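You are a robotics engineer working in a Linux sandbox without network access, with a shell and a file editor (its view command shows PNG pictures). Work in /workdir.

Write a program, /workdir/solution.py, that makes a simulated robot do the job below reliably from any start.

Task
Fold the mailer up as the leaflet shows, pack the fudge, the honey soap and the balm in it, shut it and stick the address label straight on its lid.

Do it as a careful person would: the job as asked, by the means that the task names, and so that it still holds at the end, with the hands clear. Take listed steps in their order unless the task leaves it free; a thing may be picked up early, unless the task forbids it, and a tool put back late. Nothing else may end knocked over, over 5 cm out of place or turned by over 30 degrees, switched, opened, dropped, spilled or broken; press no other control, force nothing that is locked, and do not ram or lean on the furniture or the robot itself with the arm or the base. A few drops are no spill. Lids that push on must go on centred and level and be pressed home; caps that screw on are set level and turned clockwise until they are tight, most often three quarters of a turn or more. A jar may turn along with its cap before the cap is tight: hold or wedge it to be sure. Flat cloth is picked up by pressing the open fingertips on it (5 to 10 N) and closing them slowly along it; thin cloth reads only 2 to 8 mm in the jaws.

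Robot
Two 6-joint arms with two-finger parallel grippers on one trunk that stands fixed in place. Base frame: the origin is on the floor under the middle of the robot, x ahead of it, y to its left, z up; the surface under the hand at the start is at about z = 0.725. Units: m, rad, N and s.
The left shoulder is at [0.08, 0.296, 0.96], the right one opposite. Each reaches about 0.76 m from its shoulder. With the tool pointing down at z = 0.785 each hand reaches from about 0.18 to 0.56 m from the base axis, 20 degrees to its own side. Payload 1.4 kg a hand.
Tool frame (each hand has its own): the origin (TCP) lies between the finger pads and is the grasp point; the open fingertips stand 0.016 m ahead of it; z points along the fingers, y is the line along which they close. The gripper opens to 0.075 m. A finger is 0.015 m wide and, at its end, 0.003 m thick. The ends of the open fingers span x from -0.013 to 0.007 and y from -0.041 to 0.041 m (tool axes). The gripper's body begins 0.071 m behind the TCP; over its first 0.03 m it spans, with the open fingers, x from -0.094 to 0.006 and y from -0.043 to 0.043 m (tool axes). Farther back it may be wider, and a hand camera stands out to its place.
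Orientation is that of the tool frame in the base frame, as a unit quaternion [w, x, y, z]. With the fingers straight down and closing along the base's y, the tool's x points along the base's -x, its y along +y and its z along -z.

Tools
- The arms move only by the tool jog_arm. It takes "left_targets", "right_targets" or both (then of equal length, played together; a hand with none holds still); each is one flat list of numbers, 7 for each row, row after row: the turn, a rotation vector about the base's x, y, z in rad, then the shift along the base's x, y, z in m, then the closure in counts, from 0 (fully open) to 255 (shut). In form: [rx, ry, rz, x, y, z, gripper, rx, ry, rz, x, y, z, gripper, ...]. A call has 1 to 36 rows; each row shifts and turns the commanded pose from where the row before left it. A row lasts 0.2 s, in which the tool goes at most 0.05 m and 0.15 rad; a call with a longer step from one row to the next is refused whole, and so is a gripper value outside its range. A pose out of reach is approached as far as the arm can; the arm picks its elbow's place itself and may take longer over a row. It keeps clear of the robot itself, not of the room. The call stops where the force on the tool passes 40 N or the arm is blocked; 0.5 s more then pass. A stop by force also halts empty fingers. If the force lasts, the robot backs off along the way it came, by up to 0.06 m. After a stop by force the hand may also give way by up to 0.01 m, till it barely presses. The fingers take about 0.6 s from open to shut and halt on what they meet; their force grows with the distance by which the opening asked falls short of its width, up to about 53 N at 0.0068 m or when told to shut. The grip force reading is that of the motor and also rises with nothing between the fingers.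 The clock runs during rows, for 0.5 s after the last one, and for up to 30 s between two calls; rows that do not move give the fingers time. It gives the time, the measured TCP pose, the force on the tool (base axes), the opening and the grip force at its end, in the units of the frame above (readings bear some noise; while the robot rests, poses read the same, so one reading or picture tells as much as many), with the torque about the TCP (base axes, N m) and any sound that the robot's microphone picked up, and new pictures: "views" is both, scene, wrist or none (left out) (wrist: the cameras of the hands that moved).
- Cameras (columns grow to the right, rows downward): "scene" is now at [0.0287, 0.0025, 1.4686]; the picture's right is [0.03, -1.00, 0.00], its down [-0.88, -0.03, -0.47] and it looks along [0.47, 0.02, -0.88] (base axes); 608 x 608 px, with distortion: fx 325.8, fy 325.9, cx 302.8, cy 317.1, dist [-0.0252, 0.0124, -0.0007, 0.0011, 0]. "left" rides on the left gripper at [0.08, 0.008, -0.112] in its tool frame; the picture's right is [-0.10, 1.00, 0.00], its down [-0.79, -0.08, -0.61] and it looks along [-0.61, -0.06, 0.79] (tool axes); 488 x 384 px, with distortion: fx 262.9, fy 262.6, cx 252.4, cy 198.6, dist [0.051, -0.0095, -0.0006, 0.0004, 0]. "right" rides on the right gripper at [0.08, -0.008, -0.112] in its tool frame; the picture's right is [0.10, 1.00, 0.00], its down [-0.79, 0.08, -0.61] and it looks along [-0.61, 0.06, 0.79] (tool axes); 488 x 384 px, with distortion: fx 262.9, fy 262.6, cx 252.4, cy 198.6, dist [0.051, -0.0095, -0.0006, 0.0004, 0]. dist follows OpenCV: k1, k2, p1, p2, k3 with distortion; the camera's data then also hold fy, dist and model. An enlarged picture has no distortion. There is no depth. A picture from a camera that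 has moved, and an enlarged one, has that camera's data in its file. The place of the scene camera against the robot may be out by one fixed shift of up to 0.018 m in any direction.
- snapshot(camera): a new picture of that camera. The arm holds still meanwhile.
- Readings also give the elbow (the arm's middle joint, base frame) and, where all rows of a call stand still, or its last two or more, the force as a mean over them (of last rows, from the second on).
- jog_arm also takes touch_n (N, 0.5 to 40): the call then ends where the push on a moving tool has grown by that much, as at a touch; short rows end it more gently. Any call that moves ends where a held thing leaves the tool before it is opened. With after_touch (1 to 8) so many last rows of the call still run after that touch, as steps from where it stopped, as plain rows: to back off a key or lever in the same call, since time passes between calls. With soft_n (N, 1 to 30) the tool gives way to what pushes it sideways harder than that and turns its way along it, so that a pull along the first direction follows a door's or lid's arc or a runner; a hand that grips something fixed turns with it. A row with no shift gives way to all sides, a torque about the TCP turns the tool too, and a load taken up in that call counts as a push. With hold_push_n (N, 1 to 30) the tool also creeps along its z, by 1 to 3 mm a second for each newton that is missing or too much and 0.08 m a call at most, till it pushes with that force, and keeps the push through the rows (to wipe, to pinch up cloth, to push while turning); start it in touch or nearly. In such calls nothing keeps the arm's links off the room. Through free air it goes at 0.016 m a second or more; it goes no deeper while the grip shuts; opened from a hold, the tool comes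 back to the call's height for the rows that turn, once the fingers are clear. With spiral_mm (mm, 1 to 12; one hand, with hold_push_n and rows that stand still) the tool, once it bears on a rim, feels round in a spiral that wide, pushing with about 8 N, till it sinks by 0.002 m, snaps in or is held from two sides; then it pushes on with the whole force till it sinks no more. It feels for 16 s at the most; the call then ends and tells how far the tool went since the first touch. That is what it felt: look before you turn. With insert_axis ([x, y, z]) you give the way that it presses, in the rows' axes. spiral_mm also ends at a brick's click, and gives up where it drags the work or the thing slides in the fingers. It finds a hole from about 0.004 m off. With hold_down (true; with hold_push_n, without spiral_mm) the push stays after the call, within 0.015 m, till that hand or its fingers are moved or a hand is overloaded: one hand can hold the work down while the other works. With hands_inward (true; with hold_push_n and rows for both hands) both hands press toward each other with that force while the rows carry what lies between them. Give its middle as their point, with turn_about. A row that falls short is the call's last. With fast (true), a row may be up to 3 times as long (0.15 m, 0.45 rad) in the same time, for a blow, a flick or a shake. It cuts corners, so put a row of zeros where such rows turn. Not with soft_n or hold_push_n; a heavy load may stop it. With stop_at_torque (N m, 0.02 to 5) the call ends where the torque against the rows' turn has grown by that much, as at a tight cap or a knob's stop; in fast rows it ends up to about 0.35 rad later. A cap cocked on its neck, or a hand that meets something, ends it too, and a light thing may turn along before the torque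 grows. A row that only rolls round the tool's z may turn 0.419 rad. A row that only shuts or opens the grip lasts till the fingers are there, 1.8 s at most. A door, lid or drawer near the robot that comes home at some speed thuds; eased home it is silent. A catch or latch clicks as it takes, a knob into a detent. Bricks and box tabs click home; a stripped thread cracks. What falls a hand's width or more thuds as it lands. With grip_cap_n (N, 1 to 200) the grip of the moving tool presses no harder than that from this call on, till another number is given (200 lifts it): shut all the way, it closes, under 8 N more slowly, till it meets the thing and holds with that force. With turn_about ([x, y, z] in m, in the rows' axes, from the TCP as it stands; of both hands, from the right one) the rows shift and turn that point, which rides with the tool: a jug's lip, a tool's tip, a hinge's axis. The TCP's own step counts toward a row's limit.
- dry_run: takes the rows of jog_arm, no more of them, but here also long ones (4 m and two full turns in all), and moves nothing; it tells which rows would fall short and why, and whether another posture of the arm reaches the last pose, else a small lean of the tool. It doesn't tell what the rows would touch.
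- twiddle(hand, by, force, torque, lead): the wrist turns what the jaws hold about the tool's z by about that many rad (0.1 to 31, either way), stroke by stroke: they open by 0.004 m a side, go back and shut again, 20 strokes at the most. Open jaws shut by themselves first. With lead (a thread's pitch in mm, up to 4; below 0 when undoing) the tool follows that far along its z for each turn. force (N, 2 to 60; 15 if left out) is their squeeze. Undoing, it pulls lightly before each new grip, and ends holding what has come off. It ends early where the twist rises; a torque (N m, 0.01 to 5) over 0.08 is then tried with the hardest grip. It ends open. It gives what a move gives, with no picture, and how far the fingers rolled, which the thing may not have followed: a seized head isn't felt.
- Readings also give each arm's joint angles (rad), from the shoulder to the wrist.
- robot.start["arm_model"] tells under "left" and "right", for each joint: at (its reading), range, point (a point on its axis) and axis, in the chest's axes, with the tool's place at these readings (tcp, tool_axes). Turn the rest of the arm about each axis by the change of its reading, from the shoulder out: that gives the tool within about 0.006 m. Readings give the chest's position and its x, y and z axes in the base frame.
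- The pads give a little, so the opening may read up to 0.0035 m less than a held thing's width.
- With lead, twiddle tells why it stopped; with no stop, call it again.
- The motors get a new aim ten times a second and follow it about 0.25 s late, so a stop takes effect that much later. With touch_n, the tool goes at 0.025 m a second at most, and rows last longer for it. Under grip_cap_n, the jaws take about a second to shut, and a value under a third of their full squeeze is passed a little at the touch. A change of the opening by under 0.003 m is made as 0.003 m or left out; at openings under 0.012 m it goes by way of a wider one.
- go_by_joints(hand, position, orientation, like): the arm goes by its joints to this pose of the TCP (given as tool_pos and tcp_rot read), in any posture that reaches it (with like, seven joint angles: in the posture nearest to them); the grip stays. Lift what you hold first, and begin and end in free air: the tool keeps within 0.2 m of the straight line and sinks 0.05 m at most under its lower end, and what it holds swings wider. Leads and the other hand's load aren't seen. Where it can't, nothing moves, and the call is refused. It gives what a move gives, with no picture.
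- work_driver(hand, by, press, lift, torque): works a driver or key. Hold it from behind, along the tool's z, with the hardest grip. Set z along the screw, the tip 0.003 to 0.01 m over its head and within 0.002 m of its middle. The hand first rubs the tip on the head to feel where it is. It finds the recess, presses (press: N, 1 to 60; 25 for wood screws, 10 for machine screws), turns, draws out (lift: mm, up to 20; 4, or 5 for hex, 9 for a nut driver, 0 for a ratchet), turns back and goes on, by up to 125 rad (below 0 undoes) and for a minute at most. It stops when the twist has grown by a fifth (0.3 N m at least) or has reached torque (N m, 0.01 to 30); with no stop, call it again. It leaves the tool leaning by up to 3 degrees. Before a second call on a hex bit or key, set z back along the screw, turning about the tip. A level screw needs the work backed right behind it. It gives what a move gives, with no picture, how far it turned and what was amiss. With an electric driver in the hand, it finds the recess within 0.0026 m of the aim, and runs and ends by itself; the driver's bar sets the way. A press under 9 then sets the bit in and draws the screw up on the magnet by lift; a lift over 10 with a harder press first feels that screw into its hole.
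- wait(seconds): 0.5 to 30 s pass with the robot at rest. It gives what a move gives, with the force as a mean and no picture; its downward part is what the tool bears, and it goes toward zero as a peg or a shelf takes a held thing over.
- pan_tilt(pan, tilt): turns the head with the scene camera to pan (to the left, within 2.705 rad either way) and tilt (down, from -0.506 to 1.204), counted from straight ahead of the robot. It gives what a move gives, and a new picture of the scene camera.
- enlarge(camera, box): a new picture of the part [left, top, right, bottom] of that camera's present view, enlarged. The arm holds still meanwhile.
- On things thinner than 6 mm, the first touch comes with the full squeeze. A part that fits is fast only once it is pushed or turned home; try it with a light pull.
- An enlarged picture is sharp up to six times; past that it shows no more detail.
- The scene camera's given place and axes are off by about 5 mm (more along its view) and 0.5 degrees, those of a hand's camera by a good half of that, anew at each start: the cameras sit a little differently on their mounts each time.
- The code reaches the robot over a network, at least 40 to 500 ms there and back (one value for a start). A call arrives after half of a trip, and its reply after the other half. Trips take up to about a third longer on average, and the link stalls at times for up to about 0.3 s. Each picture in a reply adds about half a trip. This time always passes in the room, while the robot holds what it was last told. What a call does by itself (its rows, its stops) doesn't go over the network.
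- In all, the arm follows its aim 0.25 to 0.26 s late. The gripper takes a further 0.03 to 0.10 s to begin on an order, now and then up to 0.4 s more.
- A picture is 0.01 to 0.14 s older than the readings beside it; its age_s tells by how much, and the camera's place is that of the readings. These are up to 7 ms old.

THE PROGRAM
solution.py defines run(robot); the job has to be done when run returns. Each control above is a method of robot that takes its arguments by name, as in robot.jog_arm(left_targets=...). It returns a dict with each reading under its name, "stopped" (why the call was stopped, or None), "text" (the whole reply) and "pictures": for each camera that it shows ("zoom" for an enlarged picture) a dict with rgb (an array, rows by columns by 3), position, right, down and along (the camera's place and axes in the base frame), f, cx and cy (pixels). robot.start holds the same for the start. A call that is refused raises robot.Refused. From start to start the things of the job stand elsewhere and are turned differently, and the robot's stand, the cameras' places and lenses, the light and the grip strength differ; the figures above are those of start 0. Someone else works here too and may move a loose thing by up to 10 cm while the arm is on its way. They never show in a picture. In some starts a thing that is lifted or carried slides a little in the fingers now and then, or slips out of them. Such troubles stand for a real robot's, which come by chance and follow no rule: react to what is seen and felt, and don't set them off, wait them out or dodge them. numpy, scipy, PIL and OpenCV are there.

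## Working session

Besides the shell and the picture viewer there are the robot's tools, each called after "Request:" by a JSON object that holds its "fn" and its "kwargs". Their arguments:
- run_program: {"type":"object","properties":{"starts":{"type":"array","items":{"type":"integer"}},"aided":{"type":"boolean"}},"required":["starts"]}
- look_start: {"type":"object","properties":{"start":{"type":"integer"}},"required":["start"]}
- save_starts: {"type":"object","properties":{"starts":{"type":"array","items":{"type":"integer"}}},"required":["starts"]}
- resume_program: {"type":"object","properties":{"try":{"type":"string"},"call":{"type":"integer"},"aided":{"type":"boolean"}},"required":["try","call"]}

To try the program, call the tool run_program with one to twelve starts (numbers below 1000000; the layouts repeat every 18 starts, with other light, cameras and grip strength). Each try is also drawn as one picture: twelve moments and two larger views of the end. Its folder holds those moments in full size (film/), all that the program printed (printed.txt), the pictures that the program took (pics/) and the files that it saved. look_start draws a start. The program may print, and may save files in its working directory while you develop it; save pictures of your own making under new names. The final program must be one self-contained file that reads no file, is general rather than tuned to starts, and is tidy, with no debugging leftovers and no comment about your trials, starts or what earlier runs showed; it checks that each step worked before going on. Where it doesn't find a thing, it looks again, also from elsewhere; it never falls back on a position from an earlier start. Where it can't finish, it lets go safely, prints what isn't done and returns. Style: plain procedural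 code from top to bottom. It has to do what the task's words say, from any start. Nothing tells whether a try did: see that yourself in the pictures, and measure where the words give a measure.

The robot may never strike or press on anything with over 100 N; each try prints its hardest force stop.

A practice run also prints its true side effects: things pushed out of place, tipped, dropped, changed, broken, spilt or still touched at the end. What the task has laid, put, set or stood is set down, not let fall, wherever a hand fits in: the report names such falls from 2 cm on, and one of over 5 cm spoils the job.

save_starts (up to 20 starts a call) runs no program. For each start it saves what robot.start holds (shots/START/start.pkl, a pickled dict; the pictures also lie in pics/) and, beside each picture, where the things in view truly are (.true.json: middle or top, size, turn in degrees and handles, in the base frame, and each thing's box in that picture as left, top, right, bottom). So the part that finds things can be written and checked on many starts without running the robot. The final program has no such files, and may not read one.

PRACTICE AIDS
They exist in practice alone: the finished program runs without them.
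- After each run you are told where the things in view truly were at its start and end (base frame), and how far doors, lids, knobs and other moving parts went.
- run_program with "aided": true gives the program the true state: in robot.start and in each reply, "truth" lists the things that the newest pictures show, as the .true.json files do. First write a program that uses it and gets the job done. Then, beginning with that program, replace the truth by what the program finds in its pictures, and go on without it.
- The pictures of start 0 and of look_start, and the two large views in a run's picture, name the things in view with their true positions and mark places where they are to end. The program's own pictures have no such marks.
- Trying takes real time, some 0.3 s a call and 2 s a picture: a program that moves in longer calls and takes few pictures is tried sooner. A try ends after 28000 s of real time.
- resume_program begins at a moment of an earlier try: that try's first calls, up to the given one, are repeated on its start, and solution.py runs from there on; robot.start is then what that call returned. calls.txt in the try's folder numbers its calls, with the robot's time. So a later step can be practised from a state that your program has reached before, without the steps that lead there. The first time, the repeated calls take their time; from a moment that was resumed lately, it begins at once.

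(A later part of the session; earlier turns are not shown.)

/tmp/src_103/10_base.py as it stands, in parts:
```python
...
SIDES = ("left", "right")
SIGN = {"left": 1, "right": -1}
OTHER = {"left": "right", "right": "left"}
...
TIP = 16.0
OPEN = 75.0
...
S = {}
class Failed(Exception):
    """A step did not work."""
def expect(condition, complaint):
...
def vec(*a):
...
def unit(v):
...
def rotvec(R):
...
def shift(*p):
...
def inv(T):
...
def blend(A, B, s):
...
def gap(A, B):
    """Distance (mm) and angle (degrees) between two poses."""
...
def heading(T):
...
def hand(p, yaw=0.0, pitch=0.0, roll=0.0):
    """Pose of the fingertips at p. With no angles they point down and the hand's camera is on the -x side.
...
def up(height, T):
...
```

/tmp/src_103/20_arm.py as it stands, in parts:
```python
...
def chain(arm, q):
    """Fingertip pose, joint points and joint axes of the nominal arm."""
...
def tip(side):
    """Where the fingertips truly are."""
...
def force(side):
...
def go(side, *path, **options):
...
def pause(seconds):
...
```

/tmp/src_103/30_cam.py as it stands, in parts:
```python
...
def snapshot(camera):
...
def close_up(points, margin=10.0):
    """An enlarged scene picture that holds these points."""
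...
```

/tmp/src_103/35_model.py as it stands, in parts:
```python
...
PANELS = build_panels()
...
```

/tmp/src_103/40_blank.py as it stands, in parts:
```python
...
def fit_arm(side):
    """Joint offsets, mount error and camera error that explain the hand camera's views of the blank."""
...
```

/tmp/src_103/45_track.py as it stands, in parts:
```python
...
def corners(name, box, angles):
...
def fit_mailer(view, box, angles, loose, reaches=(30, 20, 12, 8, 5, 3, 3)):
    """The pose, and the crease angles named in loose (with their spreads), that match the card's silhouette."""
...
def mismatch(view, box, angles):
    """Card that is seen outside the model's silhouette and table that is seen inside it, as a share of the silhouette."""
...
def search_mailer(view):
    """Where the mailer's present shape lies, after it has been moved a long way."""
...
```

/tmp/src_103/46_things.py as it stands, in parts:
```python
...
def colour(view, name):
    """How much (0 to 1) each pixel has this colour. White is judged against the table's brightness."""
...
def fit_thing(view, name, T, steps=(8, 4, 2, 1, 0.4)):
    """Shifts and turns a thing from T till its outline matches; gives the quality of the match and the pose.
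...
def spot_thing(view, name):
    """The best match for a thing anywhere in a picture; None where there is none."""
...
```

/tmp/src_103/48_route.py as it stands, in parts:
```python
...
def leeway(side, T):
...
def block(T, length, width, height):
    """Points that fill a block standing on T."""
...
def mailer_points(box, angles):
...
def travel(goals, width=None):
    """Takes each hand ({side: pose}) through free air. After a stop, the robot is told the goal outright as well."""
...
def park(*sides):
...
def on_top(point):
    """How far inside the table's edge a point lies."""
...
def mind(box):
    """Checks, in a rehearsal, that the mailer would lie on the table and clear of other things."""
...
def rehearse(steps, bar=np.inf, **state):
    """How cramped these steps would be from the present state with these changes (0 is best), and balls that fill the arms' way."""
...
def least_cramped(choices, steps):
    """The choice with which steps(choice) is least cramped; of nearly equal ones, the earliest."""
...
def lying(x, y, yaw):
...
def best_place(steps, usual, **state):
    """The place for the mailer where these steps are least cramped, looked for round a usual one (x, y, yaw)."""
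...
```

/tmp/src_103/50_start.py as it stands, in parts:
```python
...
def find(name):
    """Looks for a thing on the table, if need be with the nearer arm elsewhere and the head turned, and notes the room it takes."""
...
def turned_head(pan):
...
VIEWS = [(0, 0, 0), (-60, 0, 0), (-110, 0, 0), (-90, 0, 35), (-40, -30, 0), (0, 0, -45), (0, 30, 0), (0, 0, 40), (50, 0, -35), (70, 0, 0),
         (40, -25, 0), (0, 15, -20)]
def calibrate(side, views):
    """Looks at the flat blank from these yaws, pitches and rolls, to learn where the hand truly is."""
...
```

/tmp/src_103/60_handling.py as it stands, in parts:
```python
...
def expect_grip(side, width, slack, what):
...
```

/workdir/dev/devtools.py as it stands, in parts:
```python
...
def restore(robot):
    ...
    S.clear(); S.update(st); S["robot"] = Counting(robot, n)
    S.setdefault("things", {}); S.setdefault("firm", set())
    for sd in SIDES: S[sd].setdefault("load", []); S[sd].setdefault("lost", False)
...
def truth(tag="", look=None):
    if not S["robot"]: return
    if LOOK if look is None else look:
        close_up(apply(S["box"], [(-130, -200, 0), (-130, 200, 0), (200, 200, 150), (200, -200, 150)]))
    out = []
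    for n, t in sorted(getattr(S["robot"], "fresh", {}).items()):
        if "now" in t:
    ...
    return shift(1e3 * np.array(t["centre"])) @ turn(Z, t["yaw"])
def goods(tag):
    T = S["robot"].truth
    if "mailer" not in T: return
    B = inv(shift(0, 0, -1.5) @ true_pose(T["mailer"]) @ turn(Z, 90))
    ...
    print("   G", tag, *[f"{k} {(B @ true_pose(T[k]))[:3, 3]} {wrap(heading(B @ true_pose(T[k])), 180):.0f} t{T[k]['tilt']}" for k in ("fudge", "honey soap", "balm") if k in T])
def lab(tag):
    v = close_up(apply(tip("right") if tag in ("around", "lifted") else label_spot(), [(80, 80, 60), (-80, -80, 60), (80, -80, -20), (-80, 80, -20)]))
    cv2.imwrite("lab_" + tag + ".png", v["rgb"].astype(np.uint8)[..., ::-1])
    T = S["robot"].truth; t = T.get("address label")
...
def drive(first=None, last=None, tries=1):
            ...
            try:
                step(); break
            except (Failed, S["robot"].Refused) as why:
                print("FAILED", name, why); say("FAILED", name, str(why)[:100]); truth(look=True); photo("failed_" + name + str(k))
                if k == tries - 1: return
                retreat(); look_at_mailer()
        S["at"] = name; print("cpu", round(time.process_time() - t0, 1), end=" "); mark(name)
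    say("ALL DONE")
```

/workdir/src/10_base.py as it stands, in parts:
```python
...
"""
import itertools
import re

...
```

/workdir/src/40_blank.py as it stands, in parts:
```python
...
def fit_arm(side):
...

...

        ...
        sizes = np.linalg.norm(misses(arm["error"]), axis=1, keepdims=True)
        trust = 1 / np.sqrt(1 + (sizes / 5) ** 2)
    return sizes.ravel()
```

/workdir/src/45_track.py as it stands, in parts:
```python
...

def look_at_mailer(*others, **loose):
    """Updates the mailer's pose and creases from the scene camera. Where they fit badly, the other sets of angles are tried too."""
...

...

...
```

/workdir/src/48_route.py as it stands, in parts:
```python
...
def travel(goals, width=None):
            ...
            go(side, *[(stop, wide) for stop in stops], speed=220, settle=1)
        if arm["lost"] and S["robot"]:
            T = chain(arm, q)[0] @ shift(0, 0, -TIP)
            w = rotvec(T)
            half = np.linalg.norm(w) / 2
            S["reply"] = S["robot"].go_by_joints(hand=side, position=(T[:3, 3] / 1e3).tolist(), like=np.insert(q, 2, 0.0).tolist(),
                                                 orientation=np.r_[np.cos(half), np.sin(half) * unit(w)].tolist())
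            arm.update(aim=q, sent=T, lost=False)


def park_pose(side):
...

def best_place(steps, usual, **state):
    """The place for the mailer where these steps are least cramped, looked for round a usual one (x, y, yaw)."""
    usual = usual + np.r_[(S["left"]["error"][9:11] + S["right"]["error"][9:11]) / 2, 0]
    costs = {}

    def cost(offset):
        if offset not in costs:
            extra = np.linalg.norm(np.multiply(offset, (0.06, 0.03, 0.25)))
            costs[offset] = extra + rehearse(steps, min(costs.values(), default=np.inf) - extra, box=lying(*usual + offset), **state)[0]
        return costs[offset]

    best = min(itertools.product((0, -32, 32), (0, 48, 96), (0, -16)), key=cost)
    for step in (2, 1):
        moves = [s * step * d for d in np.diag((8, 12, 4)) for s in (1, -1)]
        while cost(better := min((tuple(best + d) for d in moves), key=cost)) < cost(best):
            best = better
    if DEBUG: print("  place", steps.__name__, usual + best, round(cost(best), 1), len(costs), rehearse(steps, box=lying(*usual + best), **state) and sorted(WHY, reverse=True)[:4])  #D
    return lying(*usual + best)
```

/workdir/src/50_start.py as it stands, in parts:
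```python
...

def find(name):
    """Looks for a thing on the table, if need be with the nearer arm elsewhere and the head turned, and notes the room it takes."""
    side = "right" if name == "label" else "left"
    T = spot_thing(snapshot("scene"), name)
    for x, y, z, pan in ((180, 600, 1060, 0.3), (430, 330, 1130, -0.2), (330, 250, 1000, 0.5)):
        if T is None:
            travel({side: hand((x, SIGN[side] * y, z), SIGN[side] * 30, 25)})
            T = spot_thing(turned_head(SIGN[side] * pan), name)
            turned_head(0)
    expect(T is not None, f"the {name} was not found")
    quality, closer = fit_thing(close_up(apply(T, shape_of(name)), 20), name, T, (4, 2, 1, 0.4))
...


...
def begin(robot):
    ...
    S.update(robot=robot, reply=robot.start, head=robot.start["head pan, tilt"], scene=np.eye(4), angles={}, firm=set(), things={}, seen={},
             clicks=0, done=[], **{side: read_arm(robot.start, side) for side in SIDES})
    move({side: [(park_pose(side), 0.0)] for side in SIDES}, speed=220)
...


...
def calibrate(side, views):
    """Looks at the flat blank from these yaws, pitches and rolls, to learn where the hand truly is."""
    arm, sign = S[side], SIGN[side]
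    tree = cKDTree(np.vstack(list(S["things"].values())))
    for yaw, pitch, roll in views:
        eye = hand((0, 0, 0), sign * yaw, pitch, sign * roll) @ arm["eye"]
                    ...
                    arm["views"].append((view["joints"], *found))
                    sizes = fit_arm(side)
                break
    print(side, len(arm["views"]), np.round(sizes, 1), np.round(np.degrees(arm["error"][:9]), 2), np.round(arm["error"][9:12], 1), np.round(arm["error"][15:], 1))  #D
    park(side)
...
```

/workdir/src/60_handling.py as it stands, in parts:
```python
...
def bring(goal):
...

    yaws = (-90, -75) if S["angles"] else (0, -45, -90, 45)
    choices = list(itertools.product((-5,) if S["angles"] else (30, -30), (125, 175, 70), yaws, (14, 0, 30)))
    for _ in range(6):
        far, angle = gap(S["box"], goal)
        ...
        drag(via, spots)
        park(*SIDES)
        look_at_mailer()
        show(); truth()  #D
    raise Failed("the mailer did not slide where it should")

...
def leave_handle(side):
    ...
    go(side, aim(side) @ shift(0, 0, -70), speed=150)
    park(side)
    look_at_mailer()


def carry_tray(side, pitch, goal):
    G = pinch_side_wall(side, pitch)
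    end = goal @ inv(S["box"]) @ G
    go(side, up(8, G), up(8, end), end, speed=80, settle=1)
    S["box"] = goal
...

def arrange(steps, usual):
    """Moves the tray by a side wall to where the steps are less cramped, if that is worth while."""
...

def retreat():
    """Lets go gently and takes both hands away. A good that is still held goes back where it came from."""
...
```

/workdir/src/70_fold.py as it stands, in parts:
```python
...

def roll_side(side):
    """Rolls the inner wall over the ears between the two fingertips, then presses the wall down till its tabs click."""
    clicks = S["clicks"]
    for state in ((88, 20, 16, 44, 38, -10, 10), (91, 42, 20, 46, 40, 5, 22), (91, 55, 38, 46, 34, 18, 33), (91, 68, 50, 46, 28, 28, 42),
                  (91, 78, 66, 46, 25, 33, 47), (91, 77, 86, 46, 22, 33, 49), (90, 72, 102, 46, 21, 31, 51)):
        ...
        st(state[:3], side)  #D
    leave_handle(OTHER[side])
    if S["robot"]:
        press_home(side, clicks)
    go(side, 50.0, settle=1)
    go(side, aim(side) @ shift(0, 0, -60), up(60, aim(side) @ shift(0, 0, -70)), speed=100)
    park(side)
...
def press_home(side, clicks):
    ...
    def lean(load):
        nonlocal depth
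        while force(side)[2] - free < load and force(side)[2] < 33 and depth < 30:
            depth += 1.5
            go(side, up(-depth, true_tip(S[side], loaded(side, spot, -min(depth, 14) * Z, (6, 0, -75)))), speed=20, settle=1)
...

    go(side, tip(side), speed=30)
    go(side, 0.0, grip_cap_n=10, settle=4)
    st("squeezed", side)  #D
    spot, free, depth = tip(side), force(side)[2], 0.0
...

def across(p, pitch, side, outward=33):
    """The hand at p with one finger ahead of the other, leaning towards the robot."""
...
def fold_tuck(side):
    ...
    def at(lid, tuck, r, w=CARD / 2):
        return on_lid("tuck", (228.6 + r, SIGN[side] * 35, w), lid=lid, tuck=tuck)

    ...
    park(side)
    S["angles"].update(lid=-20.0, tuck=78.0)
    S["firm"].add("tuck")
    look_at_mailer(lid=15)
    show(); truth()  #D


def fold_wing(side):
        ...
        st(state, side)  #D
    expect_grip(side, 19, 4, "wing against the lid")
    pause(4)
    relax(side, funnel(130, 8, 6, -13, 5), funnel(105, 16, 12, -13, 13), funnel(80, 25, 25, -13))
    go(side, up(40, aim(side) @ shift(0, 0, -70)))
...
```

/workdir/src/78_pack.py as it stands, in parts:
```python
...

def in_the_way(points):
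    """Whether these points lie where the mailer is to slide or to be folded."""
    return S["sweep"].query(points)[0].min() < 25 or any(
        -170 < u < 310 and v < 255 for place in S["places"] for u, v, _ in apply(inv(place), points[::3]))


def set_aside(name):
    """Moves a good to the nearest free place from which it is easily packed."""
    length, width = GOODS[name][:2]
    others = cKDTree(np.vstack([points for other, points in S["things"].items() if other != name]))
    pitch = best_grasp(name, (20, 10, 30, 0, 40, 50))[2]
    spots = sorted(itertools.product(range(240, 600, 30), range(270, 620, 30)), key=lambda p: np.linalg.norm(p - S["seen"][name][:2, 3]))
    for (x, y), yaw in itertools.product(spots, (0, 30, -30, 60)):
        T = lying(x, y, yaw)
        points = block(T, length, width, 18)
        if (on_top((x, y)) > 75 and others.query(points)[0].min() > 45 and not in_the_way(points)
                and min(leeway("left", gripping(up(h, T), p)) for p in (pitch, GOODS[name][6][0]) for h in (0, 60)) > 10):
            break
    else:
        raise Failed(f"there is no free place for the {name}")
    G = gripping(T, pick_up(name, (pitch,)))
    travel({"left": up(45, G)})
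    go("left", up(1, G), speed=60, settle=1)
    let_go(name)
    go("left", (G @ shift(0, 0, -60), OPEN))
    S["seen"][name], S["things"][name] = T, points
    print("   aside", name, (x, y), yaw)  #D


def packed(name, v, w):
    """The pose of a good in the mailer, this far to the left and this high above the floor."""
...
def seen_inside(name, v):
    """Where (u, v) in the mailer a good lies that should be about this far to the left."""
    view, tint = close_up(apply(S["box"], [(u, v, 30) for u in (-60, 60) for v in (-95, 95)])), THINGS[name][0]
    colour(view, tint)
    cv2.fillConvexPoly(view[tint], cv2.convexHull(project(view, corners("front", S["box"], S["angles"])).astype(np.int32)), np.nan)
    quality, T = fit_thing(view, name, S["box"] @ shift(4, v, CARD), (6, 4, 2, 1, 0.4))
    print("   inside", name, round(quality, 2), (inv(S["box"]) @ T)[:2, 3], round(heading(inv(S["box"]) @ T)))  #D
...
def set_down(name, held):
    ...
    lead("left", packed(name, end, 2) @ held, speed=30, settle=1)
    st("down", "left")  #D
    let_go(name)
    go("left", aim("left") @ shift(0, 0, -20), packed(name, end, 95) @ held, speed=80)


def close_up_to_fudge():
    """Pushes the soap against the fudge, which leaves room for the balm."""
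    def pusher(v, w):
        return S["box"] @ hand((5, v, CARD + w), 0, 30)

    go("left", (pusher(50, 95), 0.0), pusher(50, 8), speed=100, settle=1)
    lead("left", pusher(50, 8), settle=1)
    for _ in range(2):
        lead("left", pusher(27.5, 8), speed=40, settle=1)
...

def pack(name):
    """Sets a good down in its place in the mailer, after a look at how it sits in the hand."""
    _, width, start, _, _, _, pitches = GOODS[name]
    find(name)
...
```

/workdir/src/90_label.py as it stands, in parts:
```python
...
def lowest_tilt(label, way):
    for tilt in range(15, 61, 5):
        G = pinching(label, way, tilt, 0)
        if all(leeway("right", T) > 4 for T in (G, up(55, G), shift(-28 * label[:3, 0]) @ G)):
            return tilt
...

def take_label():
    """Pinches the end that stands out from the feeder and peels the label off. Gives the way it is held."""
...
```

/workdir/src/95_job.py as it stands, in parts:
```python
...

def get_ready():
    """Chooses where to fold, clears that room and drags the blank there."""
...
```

```bash
cd /workdir/dev && python - <<'E'
from ed import *
# ---- route
cut('''def best_place(steps, usual, **state):''', None, '''def best_place(steps, usual, **state):
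    """The place for the mailer where these steps are least cramped: where it lies, or one round a usual place (x, y, yaw)."""
    def oddness(offset):
        return np.linalg.norm(np.multiply(offset, (0.06, 0.03, 0.25)))

    def cost(offset):
        if offset not in costs:
            bar = min(costs.values(), default=np.inf) - oddness(offset)
            costs[offset] = oddness(offset) + rehearse(steps, bar, box=lying(*usual + offset), **state)[0]
        return costs[offset]

    usual, costs = usual + np.r_[(S["left"]["error"][9:11] + S["right"]["error"][9:11]) / 2, 0], {}
    staying = oddness(np.r_[S["box"][:2, 3], heading(S["box"])] - usual) + rehearse(steps, box=S["box"], **state)[0] - 5
    if staying < 0:
        return S["box"]
    best = min(sorted(itertools.product((0, -32, 32, 64), (0, -48, 48, 96, 144), (0, 16, -16)), key=oddness), key=cost)
    for step in (2, 1):
        moves = [s * step * d for d in np.diag((8, 12, 4)) for s in (1, -1)]
        while cost(better := min((tuple(best + d) for d in moves), key=cost)) < cost(best):
            best = better
    if DEBUG: print("  place", usual + best, round(cost(best), 1), "staying", round(staying, 1), len(costs), rehearse(steps, box=lying(*usual + best), **state) and sorted(WHY, reverse=True)[:3])  #D
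    return S["box"] if staying <= cost(best) else lying(*usual + best)
''')
rep('''        if arm["lost"] and S["robot"]:
            T = chain(arm, q)[0] @ shift(0, 0, -TIP)
            w = rotvec(T)
            half = np.linalg.norm(w) / 2
            S["reply"] = S["robot"].go_by_joints(hand=side, position=(T[:3, 3] / 1e3).tolist(), like=np.insert(q, 2, 0.0).tolist(),
                                                 orientation=np.r_[np.cos(half), np.sin(half) * unit(w)].tolist())
            arm.update(aim=q, sent=T, lost=False)
''','''        if arm["lost"] and S["robot"]:
            T = chain(arm, q)[0] @ shift(0, 0, -TIP)
            w = rotvec(T)
            half = np.linalg.norm(w) / 2
            with contextlib.suppress(S["robot"].Refused):
                S["reply"] = S["robot"].go_by_joints(hand=side, position=(T[:3, 3] / 1e3).tolist(), like=np.insert(q, 2, 0.0).tolist(),
                                                     orientation=np.r_[np.cos(half), np.sin(half) * unit(w)].tolist())
                arm.update(aim=q, sent=T, lost=False)
''')
rep("import itertools\n","import contextlib\nimport itertools\n")
# ---- tracking
cut('''def look_at_mailer(*others, **loose):''', None, '''def locate_mailer(*others, **loose):
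    """Updates the mailer's pose and creases from the scene camera. Where they fit badly, the other sets of angles are tried too."""
    def fitted(box, angles):
        spreads = {name: 8.0 for name, angle in angles.items() if angle and name not in S["firm"]}
        box, angles = fit_mailer(view, box, angles, {**spreads, **loose})
        return mismatch(view, box, angles), box, angles

    for search in (False, True):
        if search:
            S["box"] = search_mailer(snapshot("scene"))
        view = close_up(np.vstack([corners(name, S["box"], S["angles"]) for name in PANELS]), 16)
        best = fitted(S["box"], S["angles"])
        for other in others:
            if best[0] > 0.004:
                best = min(best, fitted(best[1], {**best[2], **other}), key=lambda found: found[0])
        print("   look", round(best[0], 4), search)  #D
        if best[0] < 0.06:
            break
    _, S["box"], S["angles"] = best
    if best[0] > 0.01: overlay("look%d" % S["robot"].n, view)  #D


def look_at_mailer(*others, **loose):
    """As locate_mailer, within a step that cannot go on if the mailer has got away."""
    if not S["robot"]:
        return mind(S["box"])
    before = S["box"]
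    locate_mailer(*others, **loose)
    far, angle = gap(before, S["box"])
    expect(far < 40 and angle < 20, "the mailer is not where it was")
''')
# ---- start
cut('''def find(name):''','''    expect(T is not None, f"the {name} was not found")''','''def find(name):
    """Looks for a thing on the table, if need be with the nearer arm elsewhere and the head turned, and notes the room it takes."""
    side = "right" if name == "label" else "left"
    T = spot_thing(snapshot("scene"), name)
    for x, y, z, pan in ((180, 600, 1060, 0.3), (450, 300, 1020, -0.2), (330, 250, 1000, 0.5)):
        if T is None:
            travel({side: hand((x, SIGN[side] * y, z), SIGN[side] * 30, 35)})
            T = spot_thing(turned_head(SIGN[side] * pan), name)
            turned_head(0)
''')
rep('''             clicks=0, done=[], **{side''','''             clicks=0, inside=set(), **{side''')
rep('''    arm, sign = S[side], SIGN[side]
    tree = cKDTree(np.vstack(list(S["things"].values())))
    for yaw, pitch, roll in views:''','''    arm, sign = S[side], SIGN[side]
    tree, blank, known = cKDTree(np.vstack(list(S["things"].values()))), S["box"], (list(arm["views"]), arm["error"])
    for yaw, pitch, roll in views:''')
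rep('''    park(side)
    expect(len(arm["views"]) >= 4,''','''    park(side)
    locate_mailer()
    print("   blank", np.round(gap(blank, S["box"]), 1))  #D
    if max(gap(blank, S["box"])) > 3:
        arm["views"], arm["error"] = known
        raise Failed("the mailer has been moved")
    S["box"] = blank
    expect(len(arm["views"]) >= 4,''')
rep('''                    sizes = fit_arm(side)
                break
    print(side, len(arm["views"]), np.round(sizes, 1),''','''                    fit_arm(side)
                break
    print(side, len(arm["views"]),''')
rep('''        trust = 1 / np.sqrt(1 + (sizes / 5) ** 2)
    return sizes.ravel()
''','''        trust = 1 / np.sqrt(1 + (sizes / 5) ** 2)
''')
# ---- handling
rep('''    yaws = (-90, -75) if S["angles"] else (0, -45, -90, 45)
    choices = list(itertools.product((-5,) if S["angles"] else (30, -30), (125, 175, 70), yaws, (14, 0, 30)))
''','''    if "front" in S["angles"]:
        choices = list(itertools.product((-5,), (175, 155, 200), (-90, -75), (14, 30)))
    elif S["angles"]:
        choices = list(itertools.product((-5,), (125, 175, 70), (-90, -75), (14, 0, 30)))
    else:
        choices = list(itertools.product((30, -30), (125, 175, 70), (0, -45, -90, 45), (14, 0, 30)))
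''')
rep('''        park(*SIDES)
        look_at_mailer()
        show(); truth()  #D
    raise Failed("the mailer did not slide where it should")''','''        park(*SIDES)
        locate_mailer()
        show(); truth()  #D
    expect(gap(S["box"], goal)[0] < 15, "the mailer did not slide where it should")''')
cut('''def arrange(steps, usual):''','''def retreat():''','''def move_mailer(goal):
    """Carries the mailer by a finished side wall, or drags it if it has none."""
    ways = [(side, pitch) for side in SIDES if f"{side} inner" in S["firm"] for pitch in (30, 22 if "tuck" in S["firm"] else 8)]
    if not ways:
        return bring(goal)
    for _ in range(2):
        if max(gap(S["box"], goal)) > 5:
            carry_tray(*least_cramped(ways, lambda way: carry_tray(*way, goal)), goal)
            show(); truth()  #D


''')
# ---- ears held during the palm press
rep('''    leave_handle(OTHER[side])
    if S["robot"]:
        press_home(side, clicks)
    go(side, 50.0, settle=1)
''','''    leave_handle(other)
    if first := f"{other} inner" not in S["firm"]:
        draw_walls_in(other)
    press_home(side, clicks)
    if first:
        ease_off(other)
        park(other)
    go(side, 50.0, settle=1)
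''')
rep('''    clicks = S["clicks"]
    for state in ((88, 20''','''    clicks, other = S["clicks"], OTHER[side]
    for state in ((88, 20''')
rep('''def roll_side(side):''','''def draw_walls_in(side):
    """Bears down on the two folded ears of a side and draws them together, which stands the front and back wall upright."""
    spot = S["box"] @ hand((0, SIGN[side] * 92, 58), -SIGN[side] * 90, 12)
    travel({side: up(60, spot)}, 70.0)
    go(side, up(7, spot), settle=1)
    lead(side, up(7, spot), settle=1)
    bear_down(side, spot, 12)
    st("ears", side)  #D
    go(side, 60.0, 50.0, settle=2)
    st("drawn", side)  #D


def roll_side(side):''')
rep('''    go(side, tip(side), speed=30)
    go(side, 0.0, grip_cap_n=10, settle=4)
''','''    if not S["robot"]:
        return go(side, up(-12, tip(side)), tip(side))
    go(side, tip(side), speed=30)
    go(side, 0.0, grip_cap_n=10, settle=4)
''')
rep('''        while force(side)[2] - free < load and force(side)[2] < 33 and depth < 30:
''','''        while force(side)[2] - free < load and force(side)[2] < 31 and depth < 30:
''')
# ---- tuck and wings
rep('''(228.6 + r, SIGN[side] * 35, w), lid=lid, tuck=tuck)''','''(228.6 + r, SIGN[side] * 48, w), lid=lid, tuck=tuck)''')
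rep('''def across(p, pitch, side, outward=33):''','''def across(p, pitch, side, outward=37):''')
rep('''    S["angles"].update(lid=-20.0, tuck=78.0)
    S["firm"].add("tuck")
    look_at_mailer(lid=15)
    show(); truth()  #D
''','''    S["angles"].update(lid=-20.0, tuck=78.0)
    S["firm"].add("tuck")
    look_at_mailer({"tuck": 40.0}, lid=15, tuck=15)
    show(); truth(); print("   tuck", S["angles"]["tuck"])  #D
''')
rep('''    expect_grip(side, 19, 4, "wing against the lid")
    pause(4)
''','''    expect_grip(side, 19, 4, "wing against the lid")
    pause(8)
''')
# ---- goods
cut('''def in_the_way(points):''','''def packed(name, v, w):''','''def in_the_way(points):
    """Whether these points lie where the mailer or the arms are to go."""
    return (cKDTree(points).query(S["busy"][:, :3], distance_upper_bound=70)[0] - S["busy"][:, 3]).min() < 20


def set_aside(name):
    """Moves a good to a free place from which it is easily packed."""
    length, width = GOODS[name][:2]
    pitch = pick_up(name, (20, 10, 30, 0, 40, 50, -15, -30))
    others = cKDTree(np.vstack([*S["things"].values(), mailer_points(S["box"], S["angles"])]))
    spots = sorted(itertools.product(range(210, 600, 30), range(240, 650, 30)), key=lambda p: np.linalg.norm(p - S["seen"][name][:2, 3] - (0, 60)))
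    for (x, y), yaw in itertools.product(spots, (0, 30, -30, 60, 90)):
        T = lying(x, y, yaw)
        points = block(T, length, width, 18)
        if (on_top((x, y)) > 75 and others.query(points)[0].min() > 45 and not in_the_way(points)
                and min(leeway("left", gripping(up(h, T), p)) for p in (pitch, GOODS[name][6][0]) for h in (0, 60)) > 8):
            break
    else:
        raise Failed(f"there is no free place for the {name}")
    G = gripping(T, pitch)
    travel({"left": up(45, G)})
    go("left", up(1, G), speed=60, settle=1)
    let_go(name)
    go("left", (G @ shift(0, 0, -60), OPEN))
    S["seen"][name], S["things"][name] = T, points
    print("   aside", name, (x, y), yaw)  #D
    park("left")


''')
rep('''THINGS[name][0]
    colour(view, tint)
''','''THINGS[name][0]
    view["rgb"] = view["rgb"] * np.float32((0.9, 1, 1.35))
    colour(view, tint)
''')
rep('''    """Where (u, v) in the mailer a good lies that should be about this far to the left."""''','''    """Where (u, v) in the mailer a good lies that should be about this far to the left. The card casts a yellow light on it."""''')
rep('''    st("down", "left")  #D
    let_go(name)
''','''    st("down", "left")  #D
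    let_go(name)
    S["inside"].add(name)
''')
rep('''def pack(name):
    """Sets a good down in its place in the mailer, after a look at how it sits in the hand."""
''','''def put_in(name):
    """Sets a good down in its place in the mailer, after a look at how it sits in the hand."""
''')
rep('''        close_up_to_fudge()
    put_right(name)
''','''        close_up_to_fudge()


def pack(name):
    if name not in S["inside"]:
        put_in(name)
    put_right(name)
''')
# ---- label
cut('''def take_label():''','''    G = pinching(label, way, tilt, 0)
    go("right", shift(-28''','''def label_way():
    """The way to hold the label that lets the hand lie flattest at the feeder and over the lid."""
    return min(LABEL_WAYS, key=lambda way: lowest_tilt(up(75, S["seen"]["label"]), way) + lowest_tilt(label_spot(), way))


def take_label():
    """Pinches the end that stands out from the feeder and peels the label off. Gives the way it is held."""
    label, way = up(75, find("label")), label_way()
    tilt = lowest_tilt(label, way)
    expect(tilt < 90, "the label is out of reach")
    width = 2 * (12 * np.tan(np.radians(tilt)) + 6)
    travel({"right": up(50, shift(-28 * label[:3, 0]) @ pinching(label, way, tilt, 0))}, width)
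    view = snapshot("right")
    quality, seen = fit_thing(view, "label", up(-75, label), (2, 1, 0.4))
    print("   hover label", round(quality, 2), (inv(label) @ up(75, seen))[:3, 3], way, tilt, lowest_tilt(label_spot(), way)); cv2.imwrite("label_hover.png", view["rgb"][..., ::-1].astype(np.uint8))  #D
''')
rep('''def lab(tag):
''','''def lab(tag):
    if not S["robot"]: return
''')
rep('''def goods(tag):
''','''def goods(tag):
    if not S["robot"]: return
''')
cut('''def get_ready():''',None,'''def last_steps():
    lid_steps()
    lay_label(S["way"])


def plan(steps, usual, **state):
    """Where to do these steps, and balls that fill the mailer's way there and the arms' ways. The goods can be moved, so they don't count."""
    state["things"] = {name: points for name, points in S["things"].items() if name not in GOODS}
    goal = best_place(steps, vec(*usual), **state)
    way = np.vstack([mailer_points(blend(S["box"], goal, s), S["angles"]) for s in (0.25, 0.5, 0.75, 1)])
    return goal, np.vstack([np.c_[way, np.full(len(way), 10.0)], *rehearse(steps, box=goal, **state)[1]])


def arrange(steps, usual, later=np.zeros((0, 4))):
    """Takes the mailer to a good place for these steps, and the goods out of their way and of the later ones'."""
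    goal, busy = plan(steps, usual)
    S["busy"] = np.vstack([busy, later])
    loose = sorted(set(GOODS) - S["inside"], key=lambda name: -S["seen"][name][1, 3])
    view = snapshot("scene") if loose else None
    for name in loose:
        if name not in S["things"] or fit_thing(view, name, S["seen"][name], (2,))[0] < 0.4:
            find(name)
    for name in loose:
        if in_the_way(S["things"][name]):
            set_aside(name)
    if goal is not S["box"]:
        move_mailer(goal)


def get_ready():
    """Drags the flat blank to where the folding begins, and looks at it anew there if that is far off."""
    start = S["box"]
    arrange(back_wall_steps, (315, -14, 3), plan(tray_steps, (375, 11, 0), angles={"back": 80.0, "lid": -25.0, "left wing": 28.0})[1])
    if gap(start, S["box"])[0] > 60:
        for side in SIDES:
            calibrate(side, VIEWS[1::2])


def arranged(steps, *usual):
    arrange(steps, usual)
    steps()


def shut():
    """Shuts the lid in a place where the label can be laid on it. If it has jammed before, the wings are folded anew."""
    if S["tries"]:
        arranged(lambda: wing_steps("right"), 356, 42, 0)
        arranged(lambda: wing_steps("left"), 368, -18, 0)
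    S["way"] = label_way()
    arrange(last_steps, (368, -18, 0))
    lid_steps()


JOB = [
    ("cal left", lambda: calibrate("left", VIEWS)),
    ("calibrate", lambda: calibrate("right", VIEWS)),
    ("ready", get_ready),
    ("back", lambda: arranged(back_wall_steps, 315, -14, 3)),
    ("second", lambda: arrange(tray_steps, (375, 11, 0))),
    ("front", lambda: arranged(raise_front_wall, 375, 11, 0)),
    ("rears", lambda: arranged(right_ear_steps, 375, 11, 0)),
    ("lside", lambda: arranged(left_side_steps, 395, 11, 0)),
    ("rside", lambda: arranged(right_side_steps, 400, 11, 0)),
    ("topack", lambda: arrange(over_tray, (392, 15, 0))),
    ("fudge", lambda: pack("fudge")),
    ("soap", lambda: pack("soap")),
    ("balm", lambda: pack("balm")),
    ("tuck", lambda: arranged(tuck_steps, 392, 12, 0)),
    ("rwing", lambda: arranged(lambda: wing_steps("right"), 356, 42, 0)),
    ("lwing", lambda: arranged(lambda: wing_steps("left"), 368, -18, 0)),
    ("shut", shut),
    ("label", lambda: lay_label(take_label())),
]
''')
rep('''            try:
                step(); break
''','''            try:
                S["tries"] = k
                if k: retreat(); locate_mailer()
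                step(); break
''')
rep('''                if k == tries - 1: return
                retreat(); look_at_mailer()
''','''                if k == tries - 1: return
''')
rep('''S.setdefault("things", {}); S.setdefault("firm", set())''','''S.setdefault("things", {}); S.setdefault("firm", set()); S.setdefault("inside", {n for n in GOODS if n not in S["things"]})''')
E
cd .. && grep -n "MARK rears" runs/100_start{7,1,0}/log.txt && V='("rside",1)' python dev/build.py r 100_start7 rears 100_start1 rears
```

```text
runs/100_start7/log.txt:93:cpu 1.1 MARK rears call 258 t 429.8
runs/100_start1/log.txt:101:cpu 1.2 MARK rears call 276 t 487.6
runs/100_start0/log.txt:92:cpu 1.1 MARK rears call 270 t 479.2
resume 100_start7 call 258
resume 100_start1 call 276
```

Request:
{"fn": "resume_program", "kwargs": {"try": "100_start7", "call": 258, "aided": true}}

```text
start 7: the program ran to its end; ended at 613 s after 121 calls; force stops 0; side effects: none; picture: runs/104_start7/film.png
truly, at the start (base frame, m): mailer middle [0.317, -0.015, 0.726], turned -88.0 degrees; fudge middle [0.572, 0.225, 0.734], turned -130.0 degrees; mailer inside top [0.321, -0.015, 0.728], turned -88.0 degrees; honey soap middle [0.409, 0.222, 0.734], turned 0.0 degrees; balm middle [0.288, 0.313, 0.734], turned -154.0 degrees; address label middle [0.557, -0.433, 0.8], turned -54.0 degrees; mailer left inner wall middle [0.311, 0.179, 0.726], turned to 0.0 degrees (shut 90.0, open 0.0); mailer left wall top middle [0.312, 0.145, 0.726], turned to 0.0 degrees (shut 90.0, open 0.0); mailer right outer wall middle [0.321, -0.14, 0.726], turned to -0.0 degrees (shut 90.0, open 0.0); mailer left outer wall middle [0.313, 0.11, 0.726], turned to -0.0 degrees (shut 90.0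, open 0.0); mailer right back ear middle [0.407, -0.127, 0.726], turned to 0.0 degrees (shut 90.0, open 0.0); mailer back wall middle [0.405, -0.012, 0.726], turned to -0.0 degrees (shut 90.0, open 0.0); mailer right wall top middle [0.322, -0.174, 0.726], turned to 0.0 degrees (shut 90.0, open 0.0); mailer left back ear middle [0.4, 0.103, 0.726], turned to 0.0 degrees (shut 90.0, open 0.0); mailer right front ear middle [0.234, -0.132, 0.726], turned to -0.0 degrees (shut 90.0, open 0.0); mailer front wall middle [0.23, -0.017, 0.726], turned to 0.0 degrees (shut 90.0, open 0.0)
truly, at the end (base frame, m): mailer middle [0.363, -0.017, 0.726], turned -83.0 degrees; fudge middle [0.571, 0.362, 0.734], turned 179.0 degrees; mailer inside top [0.367, -0.016, 0.728], turned -83.0 degrees; honey soap middle [0.418, 0.364, 0.734], turned -1.0 degrees; balm middle [0.288, 0.313, 0.734], turned -154.0 degrees; address label middle [0.557, -0.433, 0.8], turned -54.0 degrees; mailer right inner wall middle [0.385, -0.208, 0.742], turned to -0.1 degrees (shut 90.0, open 0.0); label feeder middle [0.59, -0.409, 0.762], turned -54.0 degrees; mailer right wall top middle [0.381, -0.175, 0.737], turned to 0.2 degrees (shut 90.0, open 0.0); mailer left wall top middle [0.348, 0.114, 0.78], turned to 44.5 degrees (shut 90.0, open 0.0); mailer right outer wall middle [0.377, -0.141, 0.731], turned to 9.1 degrees (shut 90.0, open 0.0); mailer right front ear middle [0.339, -0.112, 0.759], turned to 85.2 degrees (shut 90.0, open 0.0); mailer right lid wing middle [0.47, -0.11, 0.835], turned to 0.2 degrees (shut 90.0, open 0.0); mailer left lid wing middle [0.437, 0.095, 0.841], turned to 28.6 degrees (shut 90.0, open 0.0)
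truly, parts that move: mailer left inner wall turns from 90 (shut) to 0 (open) degrees: 0 at the start, 0 to 117.6 on the way, 69.4 at the end; mailer left wall top turns from 90 (shut) to 0 (open) degrees: 0 at the start, 0 to 80.3 on the way, 44.5 at the end; mailer right outer wall turns from 90 (shut) to 0 (open) degrees: -0 at the start, -0 to 23.4 on the way, 9.1 at the end; mailer left outer wall turns from 90 (shut) to 0 (open) degrees: -0 at the start, -0 to 90.5 on the way, 52 at the end; mailer right back ear turns from 90 (shut) to 0 (open) degrees: 0 at the start, 0 to 86.5 on the way, 84.7 at the end; mailer back wall turns from 90 (shut) to 0 (open) degrees: -0 at the start, -0 to 92.4 on the way, 81.1 at the end; mailer right wall top turns from 90 (shut) to 0 (open) degrees: 0 at the start, 0 to 0.3 on the way, 0.2 at the end; mailer left back ear turns from 90 (shut) to 0 (open) degrees: 0 at the start, -8.6 to 151.3 on the way, 86.4 at the end
FAILED lside the left tabs did not click home
```

```bash
cd /workdir && cat $(ls -d runs/104*)/log.txt | cut -c1-230 | tail -70
```

```text
   hover soap 0.67 [-0.6  3.  -0.4] 1 pitch 20 comfort 15
   aside soap (420, 360) 0
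   hover fudge 0.87 [ 3.2 -3.7  2.9] 1 pitch 20 comfort 15
   aside fudge (570, 360) 0
   look 0.0001 False
   handle R [-57.9 -39.7  26.5] aim[-62.4 -49.5  18.2] F[-1.3 -2.  10.2] w2.2 T 288  box[390, -1, 726],-90,0 B=64 F=90 L=-24 Rbe=85 Rfe=86
  SEEN  [396.1  -4.4] 1.4 lw=31 b=66 l=-26 f=92 rfe=88 rbe=89
   ear L [-30.2  56.7  31.3] aim[-32.   53.5  32.5] F[-0.3  1.7 -0.4] w0.0 T 298  box[390, -1, 726],-90,0 B=64 F=90 Lbe=-9 Lfe=151 Rbe=85 Rfe=86
   detour left (0, 70, 0) (0.5,) 21 18
   ear L [50.2 55.2 39.1] aim[53.2 54.1 39.1] F[-2.   1.4  1.9] w0.0 T 309  box[390, -1, 726],-90,0 B=61 F=90 Lbe=151 Lfe=87 Lw=29 Rbe=85 Rfe=86
   tilted R [-60.1 -56.4  46.7] aim[-57.9 -55.1  45.9] F[ 0.9 -1.4  6.3] w2.2 T 317  box[388, -12, 763],-91,23 B=80 F=91 Lbe=87 Rbe=84 Rfe=85 Ro=23
   under L [-16.1 181.4 111.8] aim[-15.  179.  114.7] F[ 2.  1. -2.] w0.0 T 319  box[387, -11, 764],-90,23 B=80 F=91 Lfe=87 Rbe=84 Rfe=85 Ro=23
   lowered L [-15.3 161.   88.6] aim[-15.  157.6  93.2] F[-1.4 -0.7  1.9] w0.0 R [-59.8 -42.9  26.3] aim[-64.6 -52.7  18.1] F[ 0.7 -0.8 11.9] w2.2 T 322  box[388, -4, 726],-90,0 F=90 Lbe=87 Lfe=87 Li=5 Lo=48 Lt=6 Rbe=84 Rfe=85 Ro=
   look 0.0015 False
   raised L [-12.6 131.7 111.1] aim[-12.5 129.3 113.3] F[ 0.4  0.8 -1.8] w0.0 R [-57.7 -37.5  26.5] aim[-63.  -47.6  18.1] F[-0.2 -0.7 10.3] w2.2 T 325  box[388, -4, 727],-90,0 F=90 Lbe=87 Lfe=88 Li=5 Lw=29 Lo=68 Lt=6 Rbe=84 Rfe=8
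  SEEN  [394.3  -9.1] 1.8 lw=29 b=80 l=-26 f=92 rfe=88 rbe=91 lfe=88 lbe=90 lo=69 lt=5 li=6
   (88, 20, 16) L [-11.2  83.5  78.1] aim[-10.   80.8  77.2] F[2.1 5.  2.4] w73.7 T 326  box[388, -4, 726],-90,0 F=90 Lbe=90 Lfe=90 Li=13 Lw=29 Lo=90 Lt=16 Rbe=84 Rfe=85 Ro=9
   (91, 42, 20) L [ 4.3 70.8 66.4] aim[ 6.3 68.2 66.7] F[ 2.4  1.1 -1. ] w70.7 T 327  box[389, -5, 726],-91,0 F=90 Lbe=93 Lfe=92 Li=12 Lw=29 Lo=90 Lt=52 Rbe=84 Rfe=85 Ro=9
   (91, 55, 38) L [15.4 67.6 50. ] aim[19.9 64.9 52.6] F[ 0.2  1.1 -2.5] w62.4 T 328  box[390, -6, 726],-91,0 B=79 F=90 Lbe=97 Lfe=91 Li=26 Lo=90 Lt=71 Rbe=84 Rfe=85 Ro=9
   (91, 68, 50) L [28.  68.8 40.2] aim[32.1 66.7 41. ] F[-1.7  0.9  2.9] w53.2 T 329  box[391, -7, 726],-92,0 B=80 F=90 Lbe=95 Lfe=90 Li=49 Lo=90 Lt=70 Rbe=84 Rfe=85 Ro=9
   (91, 78, 66) L [34.7 74.3 29.7] aim[36.5 73.8 28.9] F[0.1 0.4 3.6] w35.9 T 330  box[391, -7, 726],-92,0 B=80 F=90 Lbe=93 Lfe=90 Li=82 Lo=90 Lt=65 Rbe=84 Rfe=85 Ro=9 TAB[90.0, 65.0, 81.6] 52.06 13.93
   (91, 77, 86) L [36.5 81.6 25.7] aim[34.7 82.5 22.1] F[-2.7  0.8  3.3] w25.1 T 331  box[391, -7, 726],-92,0 B=80 F=90 Lbe=92 Lfe=90 Li=103 Lo=90 Lt=60 Rbe=84 Rfe=85 Ro=9 TAB[90.3, 60.2, 102.7] 68.68 6.57
   (90, 72, 102) L [35.5 85.2 24.9] aim[29.2 88.7 18.2] F[0.8 2.8 7.1] w14.9 T 332  box[391, -7, 726],-92,0 B=80 F=90 Lbe=91 Lfe=90 Li=114 Lo=90 Lt=62 Rbe=84 Rfe=85 Ro=9 TAB[90.4, 61.5, 113.8] 82.17 3.88
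   look 0.0065 False
   ears R [ -2.9 -93.9  60. ] aim[ -5.1 -94.7  53.1] F[-2.5  0.8 12.8] w69.9 T 341  box[391, -10, 726],-91,0 Lbe=90 Lfe=90 Li=117 Lo=90 Lt=59 Rbe=85 Rfe=85 Ro=9 TAB[90.1, 58.9, 117.2] 83.23 4.14
   drawn R [ -3.5 -94.4  57.6] aim[ -5.1 -94.7  53.1] F[-0.6  0.3  4.9] w49.7 T 342  box[391, -10, 726],-91,0 Lbe=90 Lfe=90 Li=116 Lo=90 Lt=60 Rbe=83 Rfe=84 Ro=9 TAB[90.1, 60.1, 116.3] 83.49 4.00
   squeezed L [31.5 92.2 24.6] aim[30.4 92.2 23.2] F[ 0.8 -1.1  0. ] w10.8 T 344  box[391, -10, 727],-91,0 Lbe=90 Lfe=90 Li=118 Lo=90 Lt=62 Rbe=83 Rfe=84 Ro=8 TAB[90.4, 62.1, 117.6] 87.04 3.64
   ('squeezed', 10) L [31.5 92.2 24.6] aim[30.4 92.2 23.2] F[0.3 0.2 0.9] w10.8 T 345  box[391, -10, 727],-91,0 Lbe=90 Lfe=90 Li=118 Lo=90 Lt=62 Rbe=83 Rfe=84 Ro=8 TAB[90.4, 62.1, 117.6] 87.04 3.64
   1.5 L [31.1 92.  23.9] aim[29.7 93.2 21.3] F[-1.7  3.4  9.5] w10.0 T 346  box[391, -10, 726],-91,0 Lbe=90 Lfe=90 Li=118 Lo=90 Lt=62 Rbe=83 Rfe=84 Ro=8 TAB[90.4, 62.2, 117.5] 87.04 3.63
   3.0 L [30.2 92.  22.9] aim[28.  94.2 18.1] F[-2.   3.4 12.7] w9.7 T 347  box[391, -10, 727],-91,0 Lbe=90 Lfe=90 Li=118 Lo=90 Lt=62 Rbe=83 Rfe=84 Ro=8 TAB[90.4, 62.1, 117.6] 87.04 3.64
   4.5 L [29.9 92.3 22.1] aim[26.3 95.2 14.9] F[-3.5  5.  18.1] w9.7 T 348  box[391, -10, 726],-91,0 Lbe=90 Lfe=90 Li=118 Lo=90 Lt=62 Rbe=83 Rfe=84 Ro=8 TAB[90.4, 62.2, 117.5] 87.04 3.63
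   freed L [32.3 89.6 25.1] aim[26.3 95.2 14.9] F[ 0.7 -0.5  0.4] w17.8 T 349  box[392, -10, 726],-91,0 Lbe=90 Lfe=90 Li=111 Lo=90 Lt=61 Rbe=82 Rfe=82 Ro=8 TAB[89.7, 60.7, 111.2] 78.48 4.54
   6.0 L [33.1 90.6 22.7] aim[24.5 96.2 11.8] F[-3.3  0.4 12.4] w17.8 T 350  box[392, -10, 726],-91,0 Lbe=90 Lfe=90 Li=100 Lo=90 Lt=72 Rbe=82 Rfe=82 Ro=8 TAB[89.9, 72.1, 100.1] 78.26 3.21
   7.5 L [33.1 91.2 21.9] aim[22.8 97.2  8.6] F[-7.3  1.3 20. ] w18.1 T 351  box[392, -10, 726],-91,0 Lbe=90 Lfe=90 Li=100 Lo=90 Lt=73 Rbe=82 Rfe=82 Ro=8 TAB[89.8, 72.7, 99.6] 78.35 3.15
   9.0 L [33.  91.8 20.8] aim[21.  98.3  5.4] F[-8.9  2.8 24.6] w18.4 T 352  box[392, -10, 726],-91,0 Lbe=90 Lfe=90 Li=99 Lo=90 Lt=73 Rbe=82 Rfe=82 Ro=8 TAB[89.7, 73.0, 99.3] 78.34 3.14
   10.5 L [34.4 91.1 21.2] aim[19.2 99.3  2.3] F[-9.3  3.3 28.9] w18.6 T 353  box[392, -10, 726],-92,0 Lbe=90 Lfe=90 Li=99 Lo=90 Lt=73 Rbe=83 Rfe=82 Ro=8 TAB[89.8, 72.9, 99.4] 78.34 3.13
   ('squeezed', 25) L [34.4 90.8 21.3] aim[19.2 99.3  2.3] F[-11.8   7.   27.1] w16.7 T 354  box[392, -10, 726],-92,0 Lbe=93 Lfe=92 Li=101 Lo=90 Lt=71 Rbe=83 Rfe=82 Ro=8 TAB[90.5, 71.3, 101.1] 78.49 3.11
   freed L [35.2 87.6 21. ] aim[19.2 99.3  2.3] F[-7.6  8.7 27.4] w20.8 T 355  box[393, -10, 726],-92,0 Lbe=94 Lfe=94 Li=88 Lo=90 Lt=79 Rbe=82 Rfe=81 Ro=8 TAB[90.5, 78.9, 88.1] 72.34 3.26
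   ('squeezed', 50) L [35.2 87.1 21.4] aim[19.2 99.3  2.3] F[-6.9  8.2 29.1] w17.3 T 356  box[394, -11, 726],-92,0 Lbe=93 Lfe=93 Li=97 Lo=90 Lt=74 Rbe=83 Rfe=82 Ro=9 TAB[90.5, 73.6, 96.8] 76.20 3.16
   freed L [36.6 86.7 21.6] aim[19.2 99.3  2.3] F[-6.1  7.6 20.7] w20.8 T 357  box[394, -11, 726],-92,0 Lbe=94 Lfe=94 Li=86 Lo=90 Lt=80 Rbe=83 Rfe=82 Ro=9 TAB[90.5, 80.3, 86.0] 71.55 3.27
   12.0 L [36.6 87.1 20.9] aim[ 17.4 100.4  -0.8] F[-7.9  6.  26.4] w20.5 T 358  box[394, -11, 726],-92,0 Lbe=94 Lfe=94 Li=87 Lo=90 Lt=80 Rbe=83 Rfe=82 Ro=9 TAB[90.5, 79.9, 86.7] 71.88 3.24
   13.5 L [35.8 87.3 19. ] aim[ 15.6 101.4  -3.9] F[-11.5   9.5  29.3] w20.5 T 359  box[394, -11, 726],-92,0 Lbe=94 Lfe=94 Li=87 Lo=90 Lt=80 Rbe=83 Rfe=82 Ro=9 TAB[90.5, 79.7, 87.0] 71.99 3.24
   ('squeezed', 6) L [36.7 87.1 19.7] aim[ 15.6 101.4  -3.9] F[-5.6  2.  28.7] w21.1 T 360  box[394, -11, 726],-92,0 Lbe=90 Lfe=90 Li=87 Lo=90 Lt=80 Rbe=82 Rfe=82 Ro=9 TAB[90.4, 79.9, 86.9] 72.10 3.23
   freed L [36.7 87.1 19.7] aim[ 15.6 101.4  -3.9] F[-10.1   8.8  30.4] w20.5 T 361  box[394, -11, 726],-92,0 Lbe=94 Lfe=94 Li=88 Lo=90 Lt=79 Rbe=83 Rfe=82 Ro=9 TAB[90.5, 79.3, 87.6] 72.22 3.24
   ('squeezed', 50) L [36.5 87.6 19. ] aim[ 15.6 101.4  -3.9] F[-11.   10.5  30.4] w19.7 T 362  box[394, -11, 726],-92,0 Lbe=94 Lfe=94 Li=89 Lo=90 Lt=78 Rbe=83 Rfe=82 Ro=9 TAB[90.5, 78.3, 89.1] 72.79 3.24
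   freed L [36.1 87.4 18.8] aim[ 15.6 101.4  -3.9] F[-7.7  7.3 30.2] w20.0 T 363  box[394, -11, 726],-92,0 Lbe=94 Lfe=93 Li=90 Lo=90 Lt=78 Rbe=83 Rfe=82 Ro=9 TAB[90.5, 78.1, 89.5] 73.01 3.21
   home L [36.1 87.4 18.8] aim[ 15.6 101.4  -3.9] F[-6.9  6.1 28.7] w20.0 T 364  box[395, -11, 726],-92,0 Lbe=94 Lfe=93 Li=90 Lo=90 Lt=78 Rbe=83 Rfe=82 Ro=9 TAB[90.5, 77.8, 89.9] 73.13 3.23
   [stop] 365 stopped in row 6 (left hand): the held thing left the tool; the commanded pose is now the measured one
   detour left (0, 0, 60) (0, 1) 13 7
   look 0.1309 False
   look 0.0603 True
  SEEN  [370.1 -23. ] 8.7 lw=29 b=83 l=-27 f=88 rfe=88 rbe=93 lfe=88 lbe=91 lo=93 lt=90 li=90
T 377  box[363, -17, 726],-83,0 Lw=29 Lt=44 Rfe=85 Ro=9
clicks 0
FAILED lside the left tabs did not click home
T 378  box[363, -17, 726],-83,0 Lw=29 Lt=44 Rfe=85 Ro=9
```

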